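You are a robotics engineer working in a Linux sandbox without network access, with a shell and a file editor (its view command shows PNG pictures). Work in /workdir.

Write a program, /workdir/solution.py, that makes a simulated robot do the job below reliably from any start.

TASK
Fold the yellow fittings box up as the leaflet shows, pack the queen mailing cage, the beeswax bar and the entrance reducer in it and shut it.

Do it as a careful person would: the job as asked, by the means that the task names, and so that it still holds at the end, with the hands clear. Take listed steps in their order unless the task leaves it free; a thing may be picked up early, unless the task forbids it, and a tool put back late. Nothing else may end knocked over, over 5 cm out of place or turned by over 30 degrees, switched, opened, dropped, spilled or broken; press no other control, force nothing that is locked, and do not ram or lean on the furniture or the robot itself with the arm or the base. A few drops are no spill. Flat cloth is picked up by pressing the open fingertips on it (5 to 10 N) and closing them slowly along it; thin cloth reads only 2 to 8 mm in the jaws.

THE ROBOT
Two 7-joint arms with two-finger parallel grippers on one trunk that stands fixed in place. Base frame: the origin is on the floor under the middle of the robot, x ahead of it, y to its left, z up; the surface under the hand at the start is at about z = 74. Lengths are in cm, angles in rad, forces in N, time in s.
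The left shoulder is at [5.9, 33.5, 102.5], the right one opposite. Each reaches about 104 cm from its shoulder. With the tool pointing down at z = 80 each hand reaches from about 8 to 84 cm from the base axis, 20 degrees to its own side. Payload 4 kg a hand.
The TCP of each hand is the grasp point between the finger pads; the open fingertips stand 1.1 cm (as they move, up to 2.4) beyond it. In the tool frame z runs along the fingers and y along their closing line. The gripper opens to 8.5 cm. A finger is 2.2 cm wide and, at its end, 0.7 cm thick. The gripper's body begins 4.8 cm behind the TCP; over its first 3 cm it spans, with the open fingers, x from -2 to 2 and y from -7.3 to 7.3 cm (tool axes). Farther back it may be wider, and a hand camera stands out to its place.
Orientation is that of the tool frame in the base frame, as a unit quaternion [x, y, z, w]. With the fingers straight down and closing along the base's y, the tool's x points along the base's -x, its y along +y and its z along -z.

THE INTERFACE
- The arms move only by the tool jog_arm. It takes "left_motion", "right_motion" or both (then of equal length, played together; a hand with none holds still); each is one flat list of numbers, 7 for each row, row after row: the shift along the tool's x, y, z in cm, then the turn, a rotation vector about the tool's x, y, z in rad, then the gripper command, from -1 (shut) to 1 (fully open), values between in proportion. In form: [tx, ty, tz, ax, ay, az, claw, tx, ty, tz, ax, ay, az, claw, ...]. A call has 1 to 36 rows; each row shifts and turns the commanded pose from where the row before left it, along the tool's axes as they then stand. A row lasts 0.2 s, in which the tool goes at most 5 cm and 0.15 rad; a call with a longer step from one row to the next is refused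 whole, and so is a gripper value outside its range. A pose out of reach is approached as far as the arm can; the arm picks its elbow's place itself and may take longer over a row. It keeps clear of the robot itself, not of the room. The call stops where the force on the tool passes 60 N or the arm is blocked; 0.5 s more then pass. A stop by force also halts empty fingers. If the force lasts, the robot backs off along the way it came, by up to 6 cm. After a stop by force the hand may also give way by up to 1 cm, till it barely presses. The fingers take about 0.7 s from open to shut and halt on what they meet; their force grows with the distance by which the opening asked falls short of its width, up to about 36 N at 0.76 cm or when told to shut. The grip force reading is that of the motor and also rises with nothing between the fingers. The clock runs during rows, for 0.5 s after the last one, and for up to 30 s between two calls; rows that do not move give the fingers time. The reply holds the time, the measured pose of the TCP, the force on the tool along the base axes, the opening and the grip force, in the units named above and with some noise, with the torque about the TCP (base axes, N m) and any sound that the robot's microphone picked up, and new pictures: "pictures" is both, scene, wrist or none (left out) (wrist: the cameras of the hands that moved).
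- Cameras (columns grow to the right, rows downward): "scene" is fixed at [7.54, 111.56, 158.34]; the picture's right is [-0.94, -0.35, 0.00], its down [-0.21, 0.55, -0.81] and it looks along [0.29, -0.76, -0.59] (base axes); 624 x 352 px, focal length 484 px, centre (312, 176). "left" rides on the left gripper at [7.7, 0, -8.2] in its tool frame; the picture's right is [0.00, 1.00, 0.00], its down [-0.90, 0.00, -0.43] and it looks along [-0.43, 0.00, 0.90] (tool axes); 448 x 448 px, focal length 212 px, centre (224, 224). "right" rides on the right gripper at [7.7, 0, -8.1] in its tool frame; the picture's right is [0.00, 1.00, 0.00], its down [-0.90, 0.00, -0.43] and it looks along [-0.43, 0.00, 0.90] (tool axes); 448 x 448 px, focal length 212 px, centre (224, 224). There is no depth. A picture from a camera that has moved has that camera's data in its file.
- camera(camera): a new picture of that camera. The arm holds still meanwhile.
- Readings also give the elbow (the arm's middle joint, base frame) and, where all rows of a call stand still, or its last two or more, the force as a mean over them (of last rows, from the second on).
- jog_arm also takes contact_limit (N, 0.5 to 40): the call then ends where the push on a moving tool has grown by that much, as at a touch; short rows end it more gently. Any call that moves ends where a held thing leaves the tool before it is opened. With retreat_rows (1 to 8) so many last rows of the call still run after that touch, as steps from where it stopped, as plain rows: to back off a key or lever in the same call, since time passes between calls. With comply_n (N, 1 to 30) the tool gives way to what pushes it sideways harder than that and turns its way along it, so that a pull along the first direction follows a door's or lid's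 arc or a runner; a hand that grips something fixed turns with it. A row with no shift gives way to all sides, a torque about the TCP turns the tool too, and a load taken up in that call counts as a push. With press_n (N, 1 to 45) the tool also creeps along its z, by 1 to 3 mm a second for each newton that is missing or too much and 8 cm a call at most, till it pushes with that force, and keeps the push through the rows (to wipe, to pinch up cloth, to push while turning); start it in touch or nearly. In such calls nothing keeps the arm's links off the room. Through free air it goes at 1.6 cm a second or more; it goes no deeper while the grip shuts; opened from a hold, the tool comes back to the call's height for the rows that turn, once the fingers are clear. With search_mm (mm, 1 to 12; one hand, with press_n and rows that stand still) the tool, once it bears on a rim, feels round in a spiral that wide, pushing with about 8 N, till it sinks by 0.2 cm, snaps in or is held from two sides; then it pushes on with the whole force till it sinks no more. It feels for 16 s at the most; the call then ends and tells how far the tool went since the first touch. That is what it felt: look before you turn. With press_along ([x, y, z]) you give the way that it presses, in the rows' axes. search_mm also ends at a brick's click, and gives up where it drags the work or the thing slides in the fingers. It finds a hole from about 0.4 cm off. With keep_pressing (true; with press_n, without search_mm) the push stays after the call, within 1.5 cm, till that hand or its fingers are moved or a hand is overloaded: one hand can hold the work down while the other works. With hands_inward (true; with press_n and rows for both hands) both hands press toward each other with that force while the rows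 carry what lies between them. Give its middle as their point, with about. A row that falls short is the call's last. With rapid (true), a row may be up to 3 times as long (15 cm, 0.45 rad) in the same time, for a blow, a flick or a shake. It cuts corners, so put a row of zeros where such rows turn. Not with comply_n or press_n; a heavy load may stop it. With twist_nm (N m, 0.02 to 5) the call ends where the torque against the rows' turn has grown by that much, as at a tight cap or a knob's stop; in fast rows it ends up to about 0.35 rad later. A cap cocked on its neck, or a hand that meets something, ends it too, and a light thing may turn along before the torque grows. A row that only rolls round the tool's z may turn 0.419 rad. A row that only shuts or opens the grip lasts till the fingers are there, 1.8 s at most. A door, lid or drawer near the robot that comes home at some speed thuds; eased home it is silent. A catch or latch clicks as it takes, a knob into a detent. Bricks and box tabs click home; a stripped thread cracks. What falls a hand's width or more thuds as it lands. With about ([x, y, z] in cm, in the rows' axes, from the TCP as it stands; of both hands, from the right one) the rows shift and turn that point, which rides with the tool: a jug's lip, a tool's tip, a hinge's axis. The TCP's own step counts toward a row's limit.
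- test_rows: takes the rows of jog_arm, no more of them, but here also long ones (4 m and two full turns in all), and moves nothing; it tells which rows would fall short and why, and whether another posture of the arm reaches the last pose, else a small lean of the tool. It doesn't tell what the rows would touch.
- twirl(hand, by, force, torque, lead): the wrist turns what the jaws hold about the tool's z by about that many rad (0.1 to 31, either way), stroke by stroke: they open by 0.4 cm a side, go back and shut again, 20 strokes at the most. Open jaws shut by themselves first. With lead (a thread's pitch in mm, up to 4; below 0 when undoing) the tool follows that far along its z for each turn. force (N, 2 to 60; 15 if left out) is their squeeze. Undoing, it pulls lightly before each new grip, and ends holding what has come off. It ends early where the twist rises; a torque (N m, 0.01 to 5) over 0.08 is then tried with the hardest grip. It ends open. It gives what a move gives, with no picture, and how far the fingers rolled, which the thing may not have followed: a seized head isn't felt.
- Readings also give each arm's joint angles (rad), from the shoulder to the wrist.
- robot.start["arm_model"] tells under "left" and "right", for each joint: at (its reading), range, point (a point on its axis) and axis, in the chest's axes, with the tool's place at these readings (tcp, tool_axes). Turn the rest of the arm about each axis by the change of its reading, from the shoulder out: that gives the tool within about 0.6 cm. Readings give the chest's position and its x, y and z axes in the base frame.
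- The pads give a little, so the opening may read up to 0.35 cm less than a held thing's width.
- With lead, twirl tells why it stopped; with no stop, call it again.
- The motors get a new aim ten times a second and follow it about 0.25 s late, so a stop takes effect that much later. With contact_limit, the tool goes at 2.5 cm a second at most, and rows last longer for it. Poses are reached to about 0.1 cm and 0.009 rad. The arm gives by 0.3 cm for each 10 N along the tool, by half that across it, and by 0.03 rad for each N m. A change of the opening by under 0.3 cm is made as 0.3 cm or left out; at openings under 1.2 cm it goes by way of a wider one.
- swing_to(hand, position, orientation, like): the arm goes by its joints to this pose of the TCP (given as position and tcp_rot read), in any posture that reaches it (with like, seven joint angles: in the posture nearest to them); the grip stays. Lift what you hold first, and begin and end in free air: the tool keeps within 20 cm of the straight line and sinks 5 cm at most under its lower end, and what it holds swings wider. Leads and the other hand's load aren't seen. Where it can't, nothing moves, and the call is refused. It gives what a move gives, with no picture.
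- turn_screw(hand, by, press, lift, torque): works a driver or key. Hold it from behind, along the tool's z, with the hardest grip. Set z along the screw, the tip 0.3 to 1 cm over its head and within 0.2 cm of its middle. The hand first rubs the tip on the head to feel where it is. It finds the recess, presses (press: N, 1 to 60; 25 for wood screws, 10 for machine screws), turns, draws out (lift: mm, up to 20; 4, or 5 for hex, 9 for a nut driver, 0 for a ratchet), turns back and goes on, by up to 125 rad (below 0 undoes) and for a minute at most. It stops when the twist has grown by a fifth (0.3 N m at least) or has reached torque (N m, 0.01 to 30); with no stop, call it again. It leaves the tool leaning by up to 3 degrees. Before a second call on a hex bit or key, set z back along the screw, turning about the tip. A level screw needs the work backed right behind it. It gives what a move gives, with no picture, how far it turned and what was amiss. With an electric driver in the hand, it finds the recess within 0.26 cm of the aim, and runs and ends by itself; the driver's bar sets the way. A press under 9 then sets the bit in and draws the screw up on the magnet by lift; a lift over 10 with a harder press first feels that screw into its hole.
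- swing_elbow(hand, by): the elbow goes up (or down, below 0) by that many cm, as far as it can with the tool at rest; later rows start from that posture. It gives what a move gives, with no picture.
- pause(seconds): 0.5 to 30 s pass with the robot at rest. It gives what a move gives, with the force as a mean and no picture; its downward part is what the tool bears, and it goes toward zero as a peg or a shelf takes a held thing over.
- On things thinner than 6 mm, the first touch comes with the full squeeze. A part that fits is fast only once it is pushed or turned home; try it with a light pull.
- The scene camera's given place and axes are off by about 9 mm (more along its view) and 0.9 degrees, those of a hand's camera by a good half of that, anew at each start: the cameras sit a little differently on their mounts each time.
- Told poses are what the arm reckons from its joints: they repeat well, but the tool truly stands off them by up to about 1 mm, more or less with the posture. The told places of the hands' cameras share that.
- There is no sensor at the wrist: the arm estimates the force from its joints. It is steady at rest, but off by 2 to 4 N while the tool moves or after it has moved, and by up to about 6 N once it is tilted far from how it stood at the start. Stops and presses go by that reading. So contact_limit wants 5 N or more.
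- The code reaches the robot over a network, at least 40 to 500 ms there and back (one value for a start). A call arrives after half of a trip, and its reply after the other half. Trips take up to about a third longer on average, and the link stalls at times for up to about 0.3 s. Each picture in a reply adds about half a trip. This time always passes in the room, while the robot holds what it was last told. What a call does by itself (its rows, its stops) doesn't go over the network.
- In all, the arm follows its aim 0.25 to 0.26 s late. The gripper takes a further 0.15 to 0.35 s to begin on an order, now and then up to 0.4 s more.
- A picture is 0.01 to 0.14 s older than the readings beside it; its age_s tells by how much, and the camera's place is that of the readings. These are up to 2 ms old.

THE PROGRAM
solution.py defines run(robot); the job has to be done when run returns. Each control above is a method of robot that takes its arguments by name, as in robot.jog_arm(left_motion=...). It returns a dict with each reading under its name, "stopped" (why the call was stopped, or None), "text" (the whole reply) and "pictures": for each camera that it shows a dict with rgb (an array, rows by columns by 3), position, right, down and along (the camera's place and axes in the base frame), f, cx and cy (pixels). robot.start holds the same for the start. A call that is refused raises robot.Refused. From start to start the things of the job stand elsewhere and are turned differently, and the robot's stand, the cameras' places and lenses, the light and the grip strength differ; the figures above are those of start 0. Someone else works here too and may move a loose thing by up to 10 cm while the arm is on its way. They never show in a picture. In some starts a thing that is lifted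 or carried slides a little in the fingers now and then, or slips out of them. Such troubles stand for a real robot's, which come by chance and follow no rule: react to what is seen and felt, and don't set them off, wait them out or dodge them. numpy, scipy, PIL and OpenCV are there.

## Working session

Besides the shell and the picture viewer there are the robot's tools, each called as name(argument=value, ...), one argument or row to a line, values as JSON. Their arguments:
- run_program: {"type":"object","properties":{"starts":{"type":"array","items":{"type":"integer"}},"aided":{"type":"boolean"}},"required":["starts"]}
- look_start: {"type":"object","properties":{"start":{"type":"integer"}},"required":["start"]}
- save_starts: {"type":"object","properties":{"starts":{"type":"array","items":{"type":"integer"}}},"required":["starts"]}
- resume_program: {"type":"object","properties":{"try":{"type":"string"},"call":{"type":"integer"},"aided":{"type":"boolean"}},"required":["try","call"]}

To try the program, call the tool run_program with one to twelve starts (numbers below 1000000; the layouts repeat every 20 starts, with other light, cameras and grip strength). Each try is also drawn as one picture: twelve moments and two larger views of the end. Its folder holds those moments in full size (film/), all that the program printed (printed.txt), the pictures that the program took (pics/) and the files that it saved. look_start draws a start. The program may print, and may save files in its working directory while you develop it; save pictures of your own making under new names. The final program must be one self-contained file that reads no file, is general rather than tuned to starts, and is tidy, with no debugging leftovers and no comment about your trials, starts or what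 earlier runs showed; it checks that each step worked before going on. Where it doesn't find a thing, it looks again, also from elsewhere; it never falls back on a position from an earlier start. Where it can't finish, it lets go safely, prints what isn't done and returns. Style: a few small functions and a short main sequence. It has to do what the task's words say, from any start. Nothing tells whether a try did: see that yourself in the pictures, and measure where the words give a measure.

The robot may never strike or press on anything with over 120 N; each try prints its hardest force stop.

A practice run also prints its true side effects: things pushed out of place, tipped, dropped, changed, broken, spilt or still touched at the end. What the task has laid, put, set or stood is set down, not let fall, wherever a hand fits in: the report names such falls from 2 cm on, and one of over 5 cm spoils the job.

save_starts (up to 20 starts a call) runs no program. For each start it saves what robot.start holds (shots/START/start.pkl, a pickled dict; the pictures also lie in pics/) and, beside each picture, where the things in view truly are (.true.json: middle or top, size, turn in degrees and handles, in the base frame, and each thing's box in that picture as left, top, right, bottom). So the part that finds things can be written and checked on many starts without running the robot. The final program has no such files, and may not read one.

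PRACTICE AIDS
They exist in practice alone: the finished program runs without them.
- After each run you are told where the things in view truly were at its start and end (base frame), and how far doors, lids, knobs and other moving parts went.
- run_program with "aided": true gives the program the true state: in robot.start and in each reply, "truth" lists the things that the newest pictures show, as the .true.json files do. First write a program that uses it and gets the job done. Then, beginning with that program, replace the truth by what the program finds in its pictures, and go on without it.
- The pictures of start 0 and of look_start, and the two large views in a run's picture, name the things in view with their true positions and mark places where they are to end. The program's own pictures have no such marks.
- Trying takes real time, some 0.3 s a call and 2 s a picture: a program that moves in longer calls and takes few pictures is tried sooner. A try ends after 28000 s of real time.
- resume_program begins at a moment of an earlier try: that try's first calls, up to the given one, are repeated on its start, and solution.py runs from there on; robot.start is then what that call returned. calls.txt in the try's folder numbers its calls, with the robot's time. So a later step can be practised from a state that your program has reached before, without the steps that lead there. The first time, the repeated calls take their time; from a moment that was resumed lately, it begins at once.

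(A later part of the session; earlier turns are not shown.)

run_program(
  starts=[0,1,4,5],
  aided=true,
)

```text
start 0: the program ran to its end; ended at 1059 s after 555 calls; force stops 0; side effects: none; picture: runs/052_start0/film.png
truly, at the start (base frame, cm): yellow fittings box middle [41.7, 14.8, 74.1], turned 17.0 degrees; queen mailing cage middle [33.3, -14.4, 75.0], turned -122.0 degrees; yellow fittings box inside top [41.7, 15.0, 74.3], turned 17.0 degrees; beeswax bar middle [42.2, -12.7, 74.9], turned -73.0 degrees; entrance reducer middle [70.0, -4.1, 74.9], turned -130.0 degrees; yellow fittings box right side middle [52.3, 18.0, 74.1], turned to 0.0 degrees (shut 90.0, open 0.0); yellow fittings box right front ear middle [55.3, 8.2, 74.1], turned to -0.0 degrees (shut 90.0, open 0.0); yellow fittings box right back ear middle [49.4, 27.6, 74.1], turned to 0.0 degrees (shut 90.0, open 0.0); yellow fittings box front wall middle [44.6, 5.2, 74.1], turned to -0.0 degrees (shut 90.0, open 0.0); yellow fittings box back wall middle [38.8, 24.5, 74.1], turned to -0.0 degrees (shut 90.0, open 0.0); yellow fittings box wall top middle [45.4, 2.6, 74.1], turned to -0.0 degrees (shut 90.0, open 0.0); yellow fittings box inner wall middle [46.2, 0.0, 74.1], turned to 0.0 degrees (shut 90.0, open 0.0); yellow fittings box right lid wing middle [45.6, 36.8, 74.1], turned to 0.0 degrees (shut 90.0, open 0.0); yellow fittings box left side middle [31.1, 11.7, 74.1], turned to 0.0 degrees (shut 90.0, open 0.0); yellow fittings box lid middle [36.1, 33.6, 74.1], turned to 0.0 degrees (shut 90.0, open 0.0); yellow fittings box left front ear middle [34.1, 1.9, 74.1], turned to -0.0 degrees (shut 90.0, open 0.0)
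truly, at the end (base frame, cm): yellow fittings box middle [43.6, 19.9, 74.1], turned 0.0 degrees; queen mailing cage middle [39.2, 20.1, 75.3], turned -90.0 degrees; yellow fittings box inside top [43.6, 20.1, 74.3], turned 0.0 degrees; beeswax bar middle [48.1, 20.1, 75.2], turned -90.0 degrees; entrance reducer middle [70.0, -4.1, 74.9], turned -130.0 degrees; yellow fittings box lid flap middle [43.6, 43.6, 86.7], turned to 50.1 degrees (shut 90.0, open 0.0); yellow fittings box right lid wing middle [51.8, 36.8, 82.2], turned to 89.3 degrees (shut 90.0, open 0.0); yellow fittings box lid middle [43.6, 37.6, 80.6], turned to 7.4 degrees (shut 90.0, open 0.0); yellow fittings box left lid wing middle [35.4, 36.8, 82.2], turned to 89.6 degrees (shut 90.0, open 0.0); yellow fittings box right back ear middle [49.6, 27.5, 76.6], turned to 85.3 degrees (shut 90.0, open 0.0); yellow fittings box back wall middle [43.6, 29.7, 75.3], turned to 28.2 degrees (shut 90.0, open 0.0); yellow fittings box left back ear middle [37.6, 27.5, 76.6], turned to 84.2 degrees (shut 90.0, open 0.0); yellow fittings box right side middle [52.3, 19.9, 76.6], turned to 89.0 degrees (shut 90.0, open 0.0); yellow fittings box left side middle [34.9, 19.9, 76.6], turned to 89.2 degrees (shut 90.0, open 0.0); yellow fittings box right front ear middle [49.4, 12.6, 76.6], turned to 89.6 degrees (shut 90.0, open 0.0); yellow fittings box wall top middle [43.6, 12.6, 79.0], turned to 83.1 degrees (shut 90.0, open 0.0)
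truly, parts that move: yellow fittings box right side turns from 90 (shut) to 0 (open) degrees: 0 at the start, 0 to 157.2 on the way, 89 at the end; yellow fittings box right front ear turns from 90 (shut) to 0 (open) degrees: -0 at the start, -64.2 to 105.9 on the way, 89.6 at the end; yellow fittings box right back ear turns from 90 (shut) to 0 (open) degrees: 0 at the start, -64.2 to 85.4 on the way, 85.3 at the end; yellow fittings box front wall turns from 90 (shut) to 0 (open) degrees: -0 at the start, -0.1 to 92.6 on the way, 89.4 at the end; yellow fittings box back wall turns from 90 (shut) to 0 (open) degrees: -0 at the start, -1.4 to 29.6 on the way, 28.2 at the end; yellow fittings box wall top turns from 90 (shut) to 0 (open) degrees: -0 at the start, -0 to 92.2 on the way, 83.1 at the end; yellow fittings box inner wall turns from 90 (shut) to 0 (open) degrees: 0 at the start, -0.8 to 119.8 on the way, 96 at the end; yellow fittings box right lid wing turns from 90 (shut) to 0 (open) degrees: 0 at the start, 0 to 109.6 on the way, 89.3 at the end
pack: stopped in row 4 (right hand): the held thing left the tool; the commanded pose is now the measured one
pack: right hand out of reach, approached as far as the arm can: row 1 (row 1: joint 7 at its end (1 is at the shoulder); short by 2.1 cm and 0.105 rad)
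letting go: right hand out of reach, approached as far as the arm can: row 3 (row 3: joint 7 at its end (1 is at the shoulder); short by 0.9 cm and 0.0 rad)
pack: right hand out of reach, approached as far as the arm can: row 3 (row 3: joint 7 at its end (1 is at the shoulder); short by 1.1 cm and 0.017 rad)
letting go: right hand out of reach, approached as far as the arm can: row 1 (row 1: joint 7 at its end (1 is at the shoulder); short by 0.6 cm and 0.0 rad)
pack: right hand out of reach, approached as far as the arm can: row 1 (row 1: joint 7 at its end (1 is at the shoulder); short by 0.9 cm and 0.0 rad)
pack: right hand out of reach, approached as far as the arm can: row 1 (row 1: joint 7 at its end (1 is at the shoulder); short by 0.9 cm and 0.017 rad)
pack: right hand out of reach, approached as far as the arm can: row 1 (row 1: joint 7 at its end (1 is at the shoulder); short by 0.9 cm and 0.017 rad)
pack: right hand out of reach, approached as far as the arm can: row 1 (row 1: joint 7 at its end (1 is at the shoulder); short by 1.0 cm and 0.017 rad)
pack: right hand out of reach, approached as far as the arm can: row 1 (row 1: joint 7 at its end (1 is at the shoulder); short by 1.0 cm and 0.017 rad)
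pack: right hand out of reach, approached as far as the arm can: row 1 (row 1: joint 7 at its end (1 is at the shoulder); short by 0.8 cm and 0.0 rad)

start 1: the program ran to its end; ended at 1270 s after 637 calls; force stops 0; side effects: sc separator was pushed out of place; picture: runs/052_start1/film.png
truly, at the start (base frame, cm): yellow fittings box middle [37.9, 11.3, 74.1], turned 6.0 degrees; queen mailing cage middle [59.7, -7.0, 75.0], turned 42.0 degrees; yellow fittings box inside top [37.9, 11.5, 74.3], turned 6.0 degrees; beeswax bar middle [41.8, -13.8, 74.9], turned 21.0 degrees; entrance reducer middle [31.3, -18.1, 74.9], turned 115.0 degrees; yellow fittings box right back ear middle [47.8, 22.5, 74.1], turned to 0.0 degrees (shut 90.0, open 0.0); yellow fittings box right side middle [48.9, 12.5, 74.1], turned to 0.0 degrees (shut 90.0, open 0.0); fittings box leaflet middle [73.9, 23.1, 87.3], turned -101.0 degrees; yellow fittings box back wall middle [36.8, 21.3, 74.1], turned to -0.0 degrees (shut 90.0, open 0.0); yellow fittings box right lid wing middle [45.7, 32.2, 74.1], turned to 0.0 degrees (shut 90.0, open 0.0); yellow fittings box right front ear middle [50.0, 2.4, 74.1], turned to -0.0 degrees (shut 90.0, open 0.0); yellow fittings box inner wall middle [39.6, -4.1, 74.1], turned to 0.0 degrees (shut 90.0, open 0.0); yellow fittings box wall top middle [39.3, -1.4, 74.1], turned to -0.0 degrees (shut 90.0, open 0.0); yellow fittings box lid middle [35.8, 30.8, 74.1], turned to 0.0 degrees (shut 90.0, open 0.0); yellow fittings box front wall middle [39.0, 1.3, 74.1], turned to -0.0 degrees (shut 90.0, open 0.0); yellow fittings box left back ear middle [25.8, 20.1, 74.1], turned to 0.0 degrees (shut 90.0, open 0.0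)
truly, at the end (base frame, cm): yellow fittings box inside top [45.2, 21.1, 74.3], turned -1.0 degrees; yellow fittings box wall top middle [45.1, 13.6, 79.0], turned to 84.1 degrees (shut 90.0, open 0.0); yellow fittings box front wall middle [45.1, 13.2, 76.6], turned to 89.4 degrees (shut 90.0, open 0.0); yellow fittings box lid flap middle [45.1, 14.4, 76.9], turned to 86.5 degrees (shut 90.0, open 0.0); yellow fittings box inner wall middle [45.1, 14.0, 76.7], turned to 95.0 degrees (shut 90.0, open 0.0); yellow fittings box lid middle [45.2, 21.6, 78.9], turned to 93.1 degrees (shut 90.0, open 0.0); yellow fittings box right side middle [53.8, 20.8, 76.6], turned to 89.3 degrees (shut 90.0, open 0.0); yellow fittings box back wall middle [45.3, 28.7, 76.6], turned to 87.4 degrees (shut 90.0, open 0.0); yellow fittings box left lid wing middle [36.9, 21.5, 77.0], turned to 88.4 degrees (shut 90.0, open 0.0); yellow fittings box left side middle [36.5, 21.0, 76.6], turned to 89.3 degrees (shut 90.0, open 0.0); fittings box leaflet middle [73.9, 23.1, 87.3], turned -101.0 degrees; follower board middle [49.2, 76.6, 81.7], turned -91.0 degrees; slotted separator middle [44.4, 77.0, 80.3], turned -95.0 degrees; board rack middle [46.8, 79.3, 76.1], turned -91.0 degrees
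truly, parts that move: yellow fittings box right back ear turns from 90 (shut) to 0 (open) degrees: 0 at the start, -74.6 to 90.1 on the way, 89.4 at the end; yellow fittings box right side turns from 90 (shut) to 0 (open) degrees: 0 at the start, 0 to 160.1 on the way, 89.3 at the end; yellow fittings box back wall turns from 90 (shut) to 0 (open) degrees: -0 at the start, -1.6 to 90.5 on the way, 87.4 at the end; yellow fittings box right lid wing turns from 90 (shut) to 0 (open) degrees: 0 at the start, 0 to 108.9 on the way, 88.3 at the end; yellow fittings box right front ear turns from 90 (shut) to 0 (open) degrees: -0 at the start, -74.6 to 106.2 on the way, 89.6 at the end; yellow fittings box inner wall turns from 90 (shut) to 0 (open) degrees: 0 at the start, -0.6 to 120 on the way, 95 at the end; yellow fittings box wall top turns from 90 (shut) to 0 (open) degrees: -0 at the start, -0 to 94.1 on the way, 84.1 at the end; yellow fittings box lid turns from 90 (shut) to 0 (open) degrees: 0 at the start, -0.5 to 93.1 on the way, 93.1 at the end
raise_back: the hand does not get under the lid
pack: stopped in row 4 (right hand): the held thing left the tool; the commanded pose is now the measured one
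pack: the thing is not between the fingers

start 4: the program ran to its end; ended at 1130 s after 569 calls; force stops 0; side effects: none; picture: runs/052_start4/film.png
truly, at the start (base frame, cm): yellow fittings box middle [47.4, 15.6, 74.1], turned -6.0 degrees; queen mailing cage middle [33.2, -6.2, 75.0], turned -26.0 degrees; yellow fittings box inside top [47.5, 15.8, 74.3], turned -6.0 degrees; beeswax bar middle [46.7, -16.1, 74.9], turned -89.0 degrees; entrance reducer middle [60.6, -15.0, 74.9], turned -58.0 degrees; yellow fittings box back wall middle [48.4, 25.6, 74.1], turned to -0.0 degrees (shut 90.0, open 0.0); yellow fittings box right back ear middle [59.4, 24.5, 74.1], turned to 0.0 degrees (shut 90.0, open 0.0); yellow fittings box lid middle [49.4, 35.1, 74.1], turned to 0.0 degrees (shut 90.0, open 0.0); yellow fittings box right lid wing middle [59.4, 34.5, 74.1], turned to 0.0 degrees (shut 90.0, open 0.0); fittings box leaflet middle [75.2, 34.6, 87.3], turned -77.0 degrees; yellow fittings box right side middle [58.5, 14.5, 74.1], turned to 0.0 degrees (shut 90.0, open 0.0); yellow fittings box left back ear middle [37.4, 26.7, 74.1], turned to 0.0 degrees (shut 90.0, open 0.0); yellow fittings box left lid wing middle [39.4, 36.4, 74.1], turned to 0.0 degrees (shut 90.0, open 0.0); yellow fittings box lid flap middle [50.3, 44.2, 74.1], turned to 0.0 degrees (shut 90.0, open 0.0); yellow fittings box inner wall middle [45.9, 0.2, 74.1], turned to 0.0 degrees (shut 90.0, open 0.0); yellow fittings box left side middle [36.4, 16.7, 74.1], turned to 0.0 degrees (shut 90.0, open 0.0)
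truly, at the end (base frame, cm): yellow fittings box inside top [45.2, 21.6, 74.3], turned -1.0 degrees; yellow fittings box wall top middle [45.1, 14.1, 79.0], turned to 83.4 degrees (shut 90.0, open 0.0); yellow fittings box front wall middle [45.1, 13.7, 76.6], turned to 89.4 degrees (shut 90.0, open 0.0); yellow fittings box inner wall middle [45.1, 14.4, 76.7], turned to 95.7 degrees (shut 90.0, open 0.0); yellow fittings box lid flap middle [45.1, 14.9, 76.5], turned to 85.1 degrees (shut 90.0, open 0.0); yellow fittings box lid middle [45.2, 22.1, 78.7], turned to 94.6 degrees (shut 90.0, open 0.0); yellow fittings box right side middle [53.9, 21.3, 76.6], turned to 89.6 degrees (shut 90.0, open 0.0); yellow fittings box right lid wing middle [53.4, 21.8, 76.8], turned to 88.5 degrees (shut 90.0, open 0.0); yellow fittings box back wall middle [45.3, 29.2, 76.6], turned to 87.5 degrees (shut 90.0, open 0.0); fittings box leaflet middle [75.2, 34.6, 87.3], turned -77.0 degrees; yellow fittings box left lid wing middle [36.9, 22.0, 76.8], turned to 88.5 degrees (shut 90.0, open 0.0); yellow fittings box left side middle [36.5, 21.5, 76.6], turned to 89.6 degrees (shut 90.0, open 0.0); follower board middle [54.0, 83.5, 81.7], turned -90.0 degrees
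truly, parts that move: yellow fittings box back wall turns from 90 (shut) to 0 (open) degrees: -0 at the start, -1.4 to 90.5 on the way, 87.5 at the end; yellow fittings box right back ear turns from 90 (shut) to 0 (open) degrees: 0 at the start, -73.3 to 90.1 on the way, 89.5 at the end; yellow fittings box lid turns from 90 (shut) to 0 (open) degrees: 0 at the start, -0.5 to 94.6 on the way, 94.6 at the end; yellow fittings box right lid wing turns from 90 (shut) to 0 (open) degrees: 0 at the start, 0 to 110.7 on the way, 88.5 at the end; yellow fittings box right side turns from 90 (shut) to 0 (open) degrees: 0 at the start, 0 to 159.7 on the way, 89.6 at the end; yellow fittings box left back ear turns from 90 (shut) to 0 (open) degrees: 0 at the start, -72.2 to 84.4 on the way, 84.3 at the end; yellow fittings box left lid wing turns from 90 (shut) to 0 (open) degrees: 0 at the start, 0 to 110.2 on the way, 88.5 at the end; yellow fittings box lid flap turns from 90 (shut) to 0 (open) degrees: 0 at the start, 0 to 100.6 on the way, 85.1 at the end
pack: stopped in row 1 (right hand): the held thing left the tool; the commanded pose is now the measured one

start 5: the program ran to its end; ended at 1283 s after 608 calls; force stops 0; side effects: none; picture: runs/052_start5/film.png
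truly, at the start (base frame, cm): yellow fittings box middle [41.2, 17.0, 74.1], turned -27.0 degrees; queen mailing cage middle [58.0, -14.8, 75.0], turned -135.0 degrees; yellow fittings box inside top [41.3, 17.1, 74.3], turned -27.0 degrees; beeswax bar middle [31.7, -6.7, 74.9], turned -86.0 degrees; entrance reducer middle [46.2, -20.6, 74.9], turned -101.0 degrees; fittings box leaflet middle [70.2, 17.3, 87.3], turned -103.0 degrees; yellow fittings box right back ear middle [55.6, 20.9, 74.1], turned to 0.0 degrees (shut 90.0, open 0.0); yellow fittings box right side middle [51.1, 11.9, 74.1], turned to 0.0 degrees (shut 90.0, open 0.0); yellow fittings box back wall middle [45.8, 25.9, 74.1], turned to -0.0 degrees (shut 90.0, open 0.0); yellow fittings box right lid wing middle [59.2, 30.2, 74.1], turned to 0.0 degrees (shut 90.0, open 0.0); yellow fittings box lid middle [50.1, 34.5, 74.1], turned to 0.0 degrees (shut 90.0, open 0.0); yellow fittings box right front ear middle [46.4, 2.8, 74.1], turned to -0.0 degrees (shut 90.0, open 0.0); yellow fittings box front wall middle [36.6, 8.0, 74.1], turned to -0.0 degrees (shut 90.0, open 0.0); yellow fittings box left back ear middle [35.9, 30.9, 74.1], turned to 0.0 degrees (shut 90.0, open 0.0); yellow fittings box left side middle [31.3, 22.0, 74.1], turned to 0.0 degrees (shut 90.0, open 0.0); yellow fittings box wall top middle [35.4, 5.5, 74.1], turned to -0.0 degrees (shut 90.0, open 0.0)
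truly, at the end (base frame, cm): yellow fittings box inside top [42.8, 19.8, 74.3], turned 3.0 degrees; yellow fittings box wall top middle [43.2, 12.2, 79.0], turned to 83.8 degrees (shut 90.0, open 0.0); yellow fittings box front wall middle [43.2, 11.9, 76.6], turned to 89.4 degrees (shut 90.0, open 0.0); yellow fittings box inner wall middle [43.2, 12.6, 76.7], turned to 95.3 degrees (shut 90.0, open 0.0); yellow fittings box lid flap middle [43.1, 13.1, 76.5], turned to 85.0 degrees (shut 90.0, open 0.0); yellow fittings box lid middle [42.8, 20.3, 78.7], turned to 94.6 degrees (shut 90.0, open 0.0); yellow fittings box back wall middle [42.4, 27.3, 76.6], turned to 87.5 degrees (shut 90.0, open 0.0); yellow fittings box right side middle [51.5, 20.0, 76.6], turned to 89.6 degrees (shut 90.0, open 0.0); yellow fittings box right lid wing middle [51.0, 20.5, 76.8], turned to 88.5 degrees (shut 90.0, open 0.0); fittings box leaflet middle [70.2, 17.3, 87.3], turned -103.0 degrees; yellow fittings box left lid wing middle [34.5, 19.6, 76.8], turned to 88.4 degrees (shut 90.0, open 0.0); yellow fittings box left side middle [34.2, 19.1, 76.6], turned to 89.6 degrees (shut 90.0, open 0.0); follower board middle [49.0, 78.5, 81.7], turned -90.0 degrees; slotted separator middle [44.0, 78.5, 78.7], turned -90.0 degrees; board rack middle [46.5, 78.5, 76.1], turned -90.0 degrees
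truly, parts that move: yellow fittings box right back ear turns from 90 (shut) to 0 (open) degrees: 0 at the start, -74.1 to 90.1 on the way, 89.5 at the end; yellow fittings box right side turns from 90 (shut) to 0 (open) degrees: 0 at the start, 0 to 159.9 on the way, 89.6 at the end; yellow fittings box back wall turns from 90 (shut) to 0 (open) degrees: -0 at the start, -1.6 to 90.5 on the way, 87.5 at the end; yellow fittings box right lid wing turns from 90 (shut) to 0 (open) degrees: 0 at the start, 0 to 111 on the way, 88.5 at the end; yellow fittings box lid turns from 90 (shut) to 0 (open) degrees: 0 at the start, -0.5 to 94.6 on the way, 94.6 at the end; yellow fittings box right front ear turns from 90 (shut) to 0 (open) degrees: -0 at the start, -74.2 to 103.5 on the way, 89.6 at the end; yellow fittings box front wall turns from 90 (shut) to 0 (open) degrees: -0 at the start, -0.1 to 92.1 on the way, 89.4 at the end; yellow fittings box left back ear turns from 90 (shut) to 0 (open) degrees: 0 at the start, -72.7 to 84.5 on the way, 84.4 at the end
```

```bash
cd /workdir; dev/ll 4 150 | grep -v "slide the\|find the blank"
```

```text
#### /workdir/runs/052_start0
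   wide search [41.67 15.5  16.06] q 0.67
   calib [41.75 14.87 16.76] err [0.05 0.03 0.22] [ 0.17 -0.42  0.44  0.01 -0.1   0.12] [0.98, 0.99, 0.98, 0.99]
   calib [41.74 14.86 16.75] err [0.04 0.02 0.21] [-0.39  0.11  0.26 -0.08 -0.37 -0.12] [0.98, 0.94, 0.95, 0.95]
2 survey the table:
   work [44. 20.  0.] [-0.01 -0.01  0.  ]
38 clear the blank's way: 3:q0.1b0.4 3: 4:b0.2 4:e0.3 5:b0.1 5: 6:q0.0b0.1 6:
79 fold up the near side: NS=27/28(13 q0.93) NS=87(15 q0.88)
120 fold up the far side: FS=30/30(18 q0.74) FS=82/83(20 q0.86)
159 fold in the front ears: NFE=82/81(24 q0.93) FFE=81/82(24 q0.93)
   232 heard: click, click
183 roll the front wall ov: FW=2/-0,WT=5/10(27 q0.78) FW=3/15,WT=32/12(29 q0.67)
241 fold in the back ears: NBE=86(34 q0.72) FBE=86/85(34 q0.72)
272 raise the back wall: BW=28,LID=7/8(36 q0.69)
299 lay the lid back: BW=7/6,LID=3/4(38 q0.68)
322 crease the flap: FLA=34/32(41 q0.79) FLA=49/50(43 q0.68)
360 crease the far wing: FW=27/28(46 q0.68) FW=89/89(48 q0.70)
397 crease the near wing: NW=24/25(51 q0.78) NW=89/90(53 q0.63)
  443 look54 [46.07 22.18  1.2 ] moved [ 0.39 -0.01  0.53] err [ 0.39 -0.01  0.47] q 0.64
438 stand the lid up: BW=28,LID=9/8(55 q0.65)
466 pack the queen mailing: 56:q0.0b!60,-21b0.4 57:q0.2b0.1
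484 pack the beeswax bar: 59:b0.4 60:b0.0 => TROUBLE
  !! pack: stopped in row 4 (right hand): the held thing left the tool; the commanded pose is now the measured one
505 pack the beeswax bar: 63:b0.1 64:b0.1
523 pack the entrance redu: 66: 67:e0.2 => TROUBLE
  !! pack: right hand out of reach, approached as far as the arm can: row 1 (row 1: joint 7 at its end (1 is at the shoulder); short by 2.1 cm and 0.1
  !! letting go: right hand out of reach, approached as far as the arm can: row 3 (row 3: joint 7 at its end (1 is at the shoulder); short by 0.9 cm a
  !! pack: right hand out of reach, approached as far as the arm can: row 3 (row 3: joint 7 at its end (1 is at the shoulder); short by 1.1 cm and 0.0
  !! letting go: right hand out of reach, approached as far as the arm can: row 1 (row 1: joint 7 at its end (1 is at the shoulder); short by 0.6 cm a
  !! pack: right hand out of reach, approached as far as the arm can: row 1 (row 1: joint 7 at its end (1 is at the shoulder); short by 0.9 cm and 0.0
  !! pack: right hand out of reach, approached as far as the arm can: row 1 (row 1: joint 7 at its end (1 is at the shoulder); short by 0.9 cm and 0.0
  !! pack: right hand out of reach, approached as far as the arm can: row 1 (row 1: joint 7 at its end (1 is at the shoulder); short by 0.9 cm and 0.0
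  !! pack: right hand out of reach, approached as far as the arm can: row 1 (row 1: joint 7 at its end (1 is at the shoulder); short by 1.0 cm and 0.0
  !! pack: right hand out of reach, approached as far as the arm can: row 1 (row 1: joint 7 at its end (1 is at the shoulder); short by 1.0 cm and 0.0
  !! pack: right hand out of reach, approached as far as the arm can: row 1 (row 1: joint 7 at its end (1 is at the shoulder); short by 0.8 cm and 0.0
FAILED pack the entrance reducer
t 1059 rms [0.07 0.06 0.14]
pack: right hand out of reach, approached as far as the arm can: row 1 (row 1: joint 7 at its end (1 is at the shoulder); short by 0.9 cm and 0.017 rad)
pack: right hand out of reach, approached as far as the arm can: row 1 (row 1: joint 7 at its end (1 is at the shoulder); short by 0.9 cm and 0.017 rad)
pack: right hand out of reach, approached as far as the arm can: row 1 (row 1: joint 7 at its end (1 is at the shoulder); short by 1.0 cm and 0.017 rad)
pack: right hand out of reach, approached as far as the arm can: row 1 (row 1: joint 7 at its end (1 is at the shoulder); short by 1.0 cm and 0.017 rad)
pack: right hand out of reach, approached as far as the arm can: row 1 (row 1: joint 7 at its end (1 is at the shoulder); short by 0.8 cm and 0.0 rad)
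#### /workdir/runs/052_start4
   wide search [47.32 15.6  -5.69] q 0.90
   calib [47.47 15.57 -5.67] err [ 0.03 -0.05 -0.05] [ 0.45  0.02 -0.56 -0.69 -0.16 -0.36] [0.98, 0.96, 0.97, 0.97]
   calib [47.34 15.55 -5.67] err [-0.1  -0.07 -0.05] [ 0.08  0.32 -0.07  0.45 -0.28 -0.07] [0.97, 0.95, 0.95, 0.94]
2 survey the table: ELBOW -4
   work [44. 20.  0.] [-0.14 -0.02  0.  ]
40 clear the blank's way: 3:q0.2b0.6 3:e0.0 4:b0.1 4:e0.1 5:q0.2 5:e0.2 6:q0.1b0.4 6:
93 fold up the near side: NS=25/27(13 q0.87) NS=84(15 q0.94)
133 fold up the far side: FS=29/29(18 q0.80) FS=84/84(20 q0.92)
173 fold in the front ears: NFE=83/83(24 q0.92) FFE=79/80(24 q0.92)
   228 heard: click, click
196 roll the front wall ov: FW=2/9,WT=27/14(27 q0.69)
238 fold in the back ears: NBE=86(32 q0.67) FBE=86/85(32 q0.67)
269 raise the back wall: BW=28,LID=9/9(34 q0.64)
296 lay the lid back: BW=6/6,LID=4/4(36 q0.65)
319 crease the flap: FLA=34/33(39 q0.81) FLA=49/51(41 q0.62)
357 crease the far wing: FW=29/31(44 q0.74) FW=89/90(46 q0.56)
394 crease the near wing: NW=23/25(49 q0.78) NW=89/90(51 q0.61)
435 stand the lid up: BW=28,LID=9/8(53 q0.61)
462 pack the queen mailing: 54:q0.1b0.6 55:q0.3
480 pack the beeswax bar: 57:b0.4 58:b0.2 => TROUBLE
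  !! pack: stopped in row 1 (right hand): the held thing left the tool; the commanded pose is now the measured one
499 pack the beeswax bar: 60:b0.4 61:b0.2
517 pack the entrance redu: 63:e0.1 64:e0.1
537 shut the lid: BW=86/88,LID=94/95(68 q0.85) NW=84(68 q0.86) FW=84/88(68 q0.85)
DONE
t 1129 rms [0.05 0.07 0.16]
pack: stopped in row 1 (right hand): the held thing left the tool; the commanded pose is now the measured one
#### /workdir/runs/052_start5
   wide search [ 40.98  16.44 -26.32] q 0.94
   calib [ 41.15  16.95 -26.82] err [-0.05 -0.01  0.3 ] [ 0.1   0.24 -0.16 -0.07  0.15  0.66] [0.98, 0.99, 0.98, 0.98]
   calib [ 41.17  16.78 -27.01] err [-0.03 -0.18  0.11] [ 0.17  0.04 -1.01  0.24 -0.69  0.56] [0.96, 0.92, 0.93, 0.92]
2 survey the table: ELBOW -5
   work [42. 20.  0.] [ 0.02 -0.17  0.  ]
39 clear the blank's way: 3:q0.4q!62,-21b0.3 4:b0.2 => False
64 clear the blank's way: 5:q0.4q!61,-22b0.1 5:e0.0 6:q0.2 6:e0.1 7:q!57,-14 7: 8:q0.4b0.4 8:e0.1
120 fold up the near side: NS=24/25(16 q0.86) NS=89(18 q0.85)
161 fold up the far side: FS=31/32(21 q0.76) FS=85/86(23 q0.82)
201 fold in the front ears: NFE=83/82(27 q0.88) FFE=81/82(27 q0.89)
   274 heard: click, click
226 roll the front wall ov: FW=3/0,WT=7/10(30 q0.69) FW=1/15,WT=37/12(32 q0.69)
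283 fold in the back ears: NBE=87(37 q0.66) FBE=86/85(37 q0.66)
314 raise the back wall: BW=29,LID=5/6(39 q0.65)
341 lay the lid back: BW=7/6,LID=1/3(41 q0.64)
364 crease the flap: FLA=35/35(44 q0.89) FLA=51/52(46 q0.63)
400 crease the far wing: FW=31/33(49 q0.75) FW=88/90(51 q0.62)
437 crease the near wing: NW=-0/1(54 q0.82) NW=30/31(56 q0.80) NW=89/90(58 q0.58)
492 stand the lid up: BW=30,LID=6/6(60 q0.58)
519 pack the queen mailing: 61:q0.1b0.1 62:q0.1
537 pack the beeswax bar: 64:b0.1 65:b0.2
558 pack the entrance redu: 67:e0.0 68:e0.1
577 shut the lid: BW=87/88,LID=94/95(72 q0.87) NW=76(72 q0.86) FW=70/88(72 q0.86)
DONE
t 1282 rms [0.06 0.06 0.15]
#### /workdir/runs/052_start1
   wide search [37.62 11.38  5.73] q 0.74
   calib [37.87 11.47  6.51] err [-0.05  0.15  0.18] [-0.12  0.38  0.05  0.31  0.67 -0.53] [0.96, 0.98, 0.97, 0.97]
   calib [37.94 11.31  6.29] err [ 0.02 -0.01 -0.04] [-0.5   0.38  1.36 -0.03 -0.28 -0.14] [1.0, 0.99, 0.97, 0.98]
2 survey the table: ELBOW -5
   work [44. 20.  0.] [ 0.07 -0.16  0.  ]
35 clear the blank's way: 3:q0.2b0.0 3:e0.3 4:q0.2 4: 5:q0.3b0.0 5: 6:b0.3 6:e0.1
90 fold up the near side: NS=28/28(13 q0.88) NS=89(15 q0.83)
131 fold up the far side: FS=31/31(18 q0.80) FS=84/85(20 q0.82)
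171 fold in the front ears: NFE=83/82(24 q0.86) FFE=83/83(24 q0.86)
   249 heard: click, click
197 roll the front wall ov: FW=-0/0,WT=11/10(27 q0.64) FW=4/15,WT=32/12(29 q0.54)
258 fold in the back ears: NBE=86(34 q0.63) FBE=86/84(34 q0.63)
290 raise the back wall: => TROUBLE
  !! raise_back: the hand does not get under the lid
319 raise the back wall: BW=28,LID=6/7(38 q0.64)
347 lay the lid back: BW=7/6,LID=3/3(40 q0.62)
370 crease the flap: FLA=35/34(43 q0.83) FLA=51/52(45 q0.60)
408 crease the far wing: FW=27/27(48 q0.70) FW=89/89(50 q0.60)
445 crease the near wing: NW=20/23(53 q0.73) NW=89/90(55 q0.57)
486 stand the lid up: BW=29,LID=7/7(57 q0.58)
513 pack the queen mailing: 58:q0.1b0.0 59:q0.2
531 pack the beeswax bar: 61:b0.0 62:b0.1 => TROUBLE
  !! pack: stopped in row 4 (right hand): the held thing left the tool; the commanded pose is now the measured one
549 pack the beeswax bar: 64:b0.1 65:b0.2 => TROUBLE
  !! pack: the thing is not between the fingers
568 pack the beeswax bar: 67:b0.1 68:b0.2
  601 look72 [45.08 20.96 -0.93] moved [ 0.26 -0.06  0.19] err [-0.08  0.12  0.13] q 0.49
588 pack the entrance redu: 70:e0.2 71:e0.1
607 shut the lid: BW=89/87,LID=90/93(75 q0.95) NW=72(75 q0.94) FW=80/88(75 q0.94)
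DONE
t 1270 rms [0.07 0.13 0.15]
raise_back: the hand does not get under the lid
pack: stopped in row 4 (right hand): the held thing left the tool; the commanded pose is now the measured one
pack: the thing is not between the fingers
```

```bash
cd /workdir; ls runs/052_start1/film | head -20; awk '$1>=290 && $1<=320' runs/052_start1/moves.txt | cut -c1-100; awk '$1>=523 && $1<=535' runs/052_start0/moves.txt | cut -c1-170
```

```text
00_0s.png
01_37s.png
02_92s.png
03_137s.png
04_196s.png
05_305s.png
06_423s.png
07_655s.png
08_771s.png
09_907s.png
10_1120s.png
11_1270s.png
291 travel r tip [ 0.11 -7.58 10.82] F [-0.  0.  2.] w 3.48  [21.29, -4.8, 129.72] [1.091, 0.86, 0.4
293 travel r tip [ 0.05 -7.49 11.05] F [0. 1. 2.] w 3.48  [31.38, -13.49, 129.8] [0.674, 0.871, -0.4
296 clamp_front r tip [ 0.07 -7.45  2.18] F [-2.  1.  2.] w 3.48  [33.19, -11.42, 126.2] [0.688, 0.9
297 grip r tip [ 0.07 -7.45  2.14] F [-1.  0.  2.] w 0.96  [33.19, -11.42, 126.2] [0.688, 0.977, -0.
298 travel l tip [-0.06 34.91 22.78] F [-4. -3. -1.] w 0.00  [24.9, 59.19, 129.41] [-0.93, 0.878, -0
300 travel l tip [ 0.43 34.93  1.7 ] F [ 2. -8. 14.] w 0.00  [20.28, 70.8, 114.3] [-1.192, 1.297, -0
301 travel l tip [ 0.28 34.7   1.51] F [  3. -14.  25.] w 0.00  [20.2, 70.82, 114.2] [-1.194, 1.3, -
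302 travel l tip [ 0.08 34.8   1.41] F [  4. -20.  33.] w 0.00  [20.1, 70.9, 114.1] [-1.197, 1.302, 
303 raise_back r tip [ 0.11 -7.8   2.21] F [-0.  0.  2.] w 0.96  [34.38, -15.91, 128.29] [0.56, 0.91
304 raise_back l tip [-0.27 31.67  0.57] F [-3. -4.  4.] w 0.00 touch [19.61, 71.31, 113.51] [-1.213
305 grip l tip [-0.27 31.53  0.66] F [-3. -6.  6.] w 1.51  [19.41, 71.32, 113.71] [-1.216, 1.311, -0
306 let_go l tip [-0.43 37.95  5.48] F [-2. -4. -0.] w 1.48  [19.29, 71.19, 114.11] [-1.218, 1.302, 
307 grip r tip [ 0.1  -7.87  2.26] F [-0.  1.  2.] w 2.44  [34.39, -16.01, 128.4] [0.559, 0.913, -0.
308 let_go r tip [ 0.03 -9.27 10.19] F [-1.  0.  3.] w 2.44  [31.89, -18.99, 132.59] [0.515, 0.78, -
309 rise l tip [-0.4  37.97 21.96] F [-2. -3. -1.] w 1.48  [18.11, 68.01, 122.39] [-1.218, 1.089, -0
310 rise r tip [ 0.09 -9.24 10.93] F [-1.  0.  2.] w 2.44  [31.7, -19.19, 132.81] [0.515, 0.771, -0.
311 travel l tip [ 6.   20.99 22.01] F [-2. -1.  0.] w 8.47  [25.11, 59.39, 129.11] [-0.909, 0.899, 
313 travel l tip [ 6.01 20.96 22.07] F [-2. -1. -0.] w 8.47  [21.6, 46.4, 139.21] [-0.674, 0.52, -0.
314 rise r tip [ 0.09 -9.24 22.05] F [-0.  0.  2.] w 2.44  [28.82, -21.1, 135.81] [0.504, 0.665, -0.
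315 travel r tip [  6.09 -14.16  21.93] F [-2.  0.  2.] w 8.53  [38.8, -22.99, 126.89] [0.323, 0.965
317 travel r tip [  6.13 -14.11  22.02] F [-1. -1.  1.] w 8.53  [29.89, -17.09, 133.31] [0.609, 0.75
320 travel r tip [ 0.06 -7.45 10.93] F [ 1. -1.  2.] w 3.51  [21.2, -5.0, 130.02] [1.093, 0.852, 0.4
523 rise r tip [4.66 0.1  9.04] F [-1. -1. -3.] w 4.24  [27.59, -3.1, 122.81] [0.96, 1.063, 0.192, 0.726, -0.168, 1.36, 0.731]
524 rise r tip [ 4.69  0.07 16.93] F [-0. -2. -3.] w 4.24  [27.59, -4.09, 124.09] [0.946, 1.028, 0.187, 0.548, -0.155, 1.571, 0.712]
525 travel r tip [  0.85 -27.86  17.01] F [-1. -1. -2.] w 8.52  [23.51, -24.9, 139.91] [0.464, 0.478, -0.169, 1.669, 0.091, 1.0, 2.487]
527 travel r tip [ 10.87 -28.73  17.04] F [-2. -2. -3.] w 8.52  [24.5, -24.13, 139.21] [0.475, 0.51, -0.096, 1.646, 0.255, 0.784, 2.429]
529 travel r tip [ 24.88 -24.49   9.94] F [ 0. -2. -3.] w 4.40  [45.9, -28.31, 115.1] [0.141, 1.281, -1.302, 0.726, 1.21, 1.585, 3.058]
530 travel r tip [ 25.18 -24.55   9.73] F [-1. -2. -1.] w 4.40  [46.79, -28.4, 111.8] [0.14, 1.361, -1.543, 0.709, 1.442, 1.681, 3.06]
531 grip r tip [ 25.16 -24.55  10.05] F [-1. -2. -1.] w 5.92  [46.79, -28.4, 111.8] [0.14, 1.361, -1.543, 0.709, 1.442, 1.681, 3.06]
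532 let_go r tip [ 25.02 -24.72  12.05] F [-1. -1. -4.] w 5.92  [46.9, -28.1, 111.09] [0.148, 1.379, -1.7, 0.693, 1.574, 1.768, 3.053]
533 travel l tip [ 6.02 20.95 21.95] F [-0.  3.  1.] w 8.52  [20.71, 46.82, 139.4] [-0.719, 0.511, -0.82, 1.614, 0.396, 1.189, 2.96]
534 rise r tip [ 25.06 -24.84  12.96] F [-1. -0. -3.] w 5.92  [46.81, -27.91, 111.68] [0.155, 1.365, -1.695, 0.661, 1.557, 1.78, 3.067]
535 grip r tip [ 25.05 -24.83  13.35] F [-1. -0. -3.] w 7.40  [46.81, -27.91, 111.68] [0.155, 1.365, -1.696, 0.661, 1.557, 1.78, 3.067]
```

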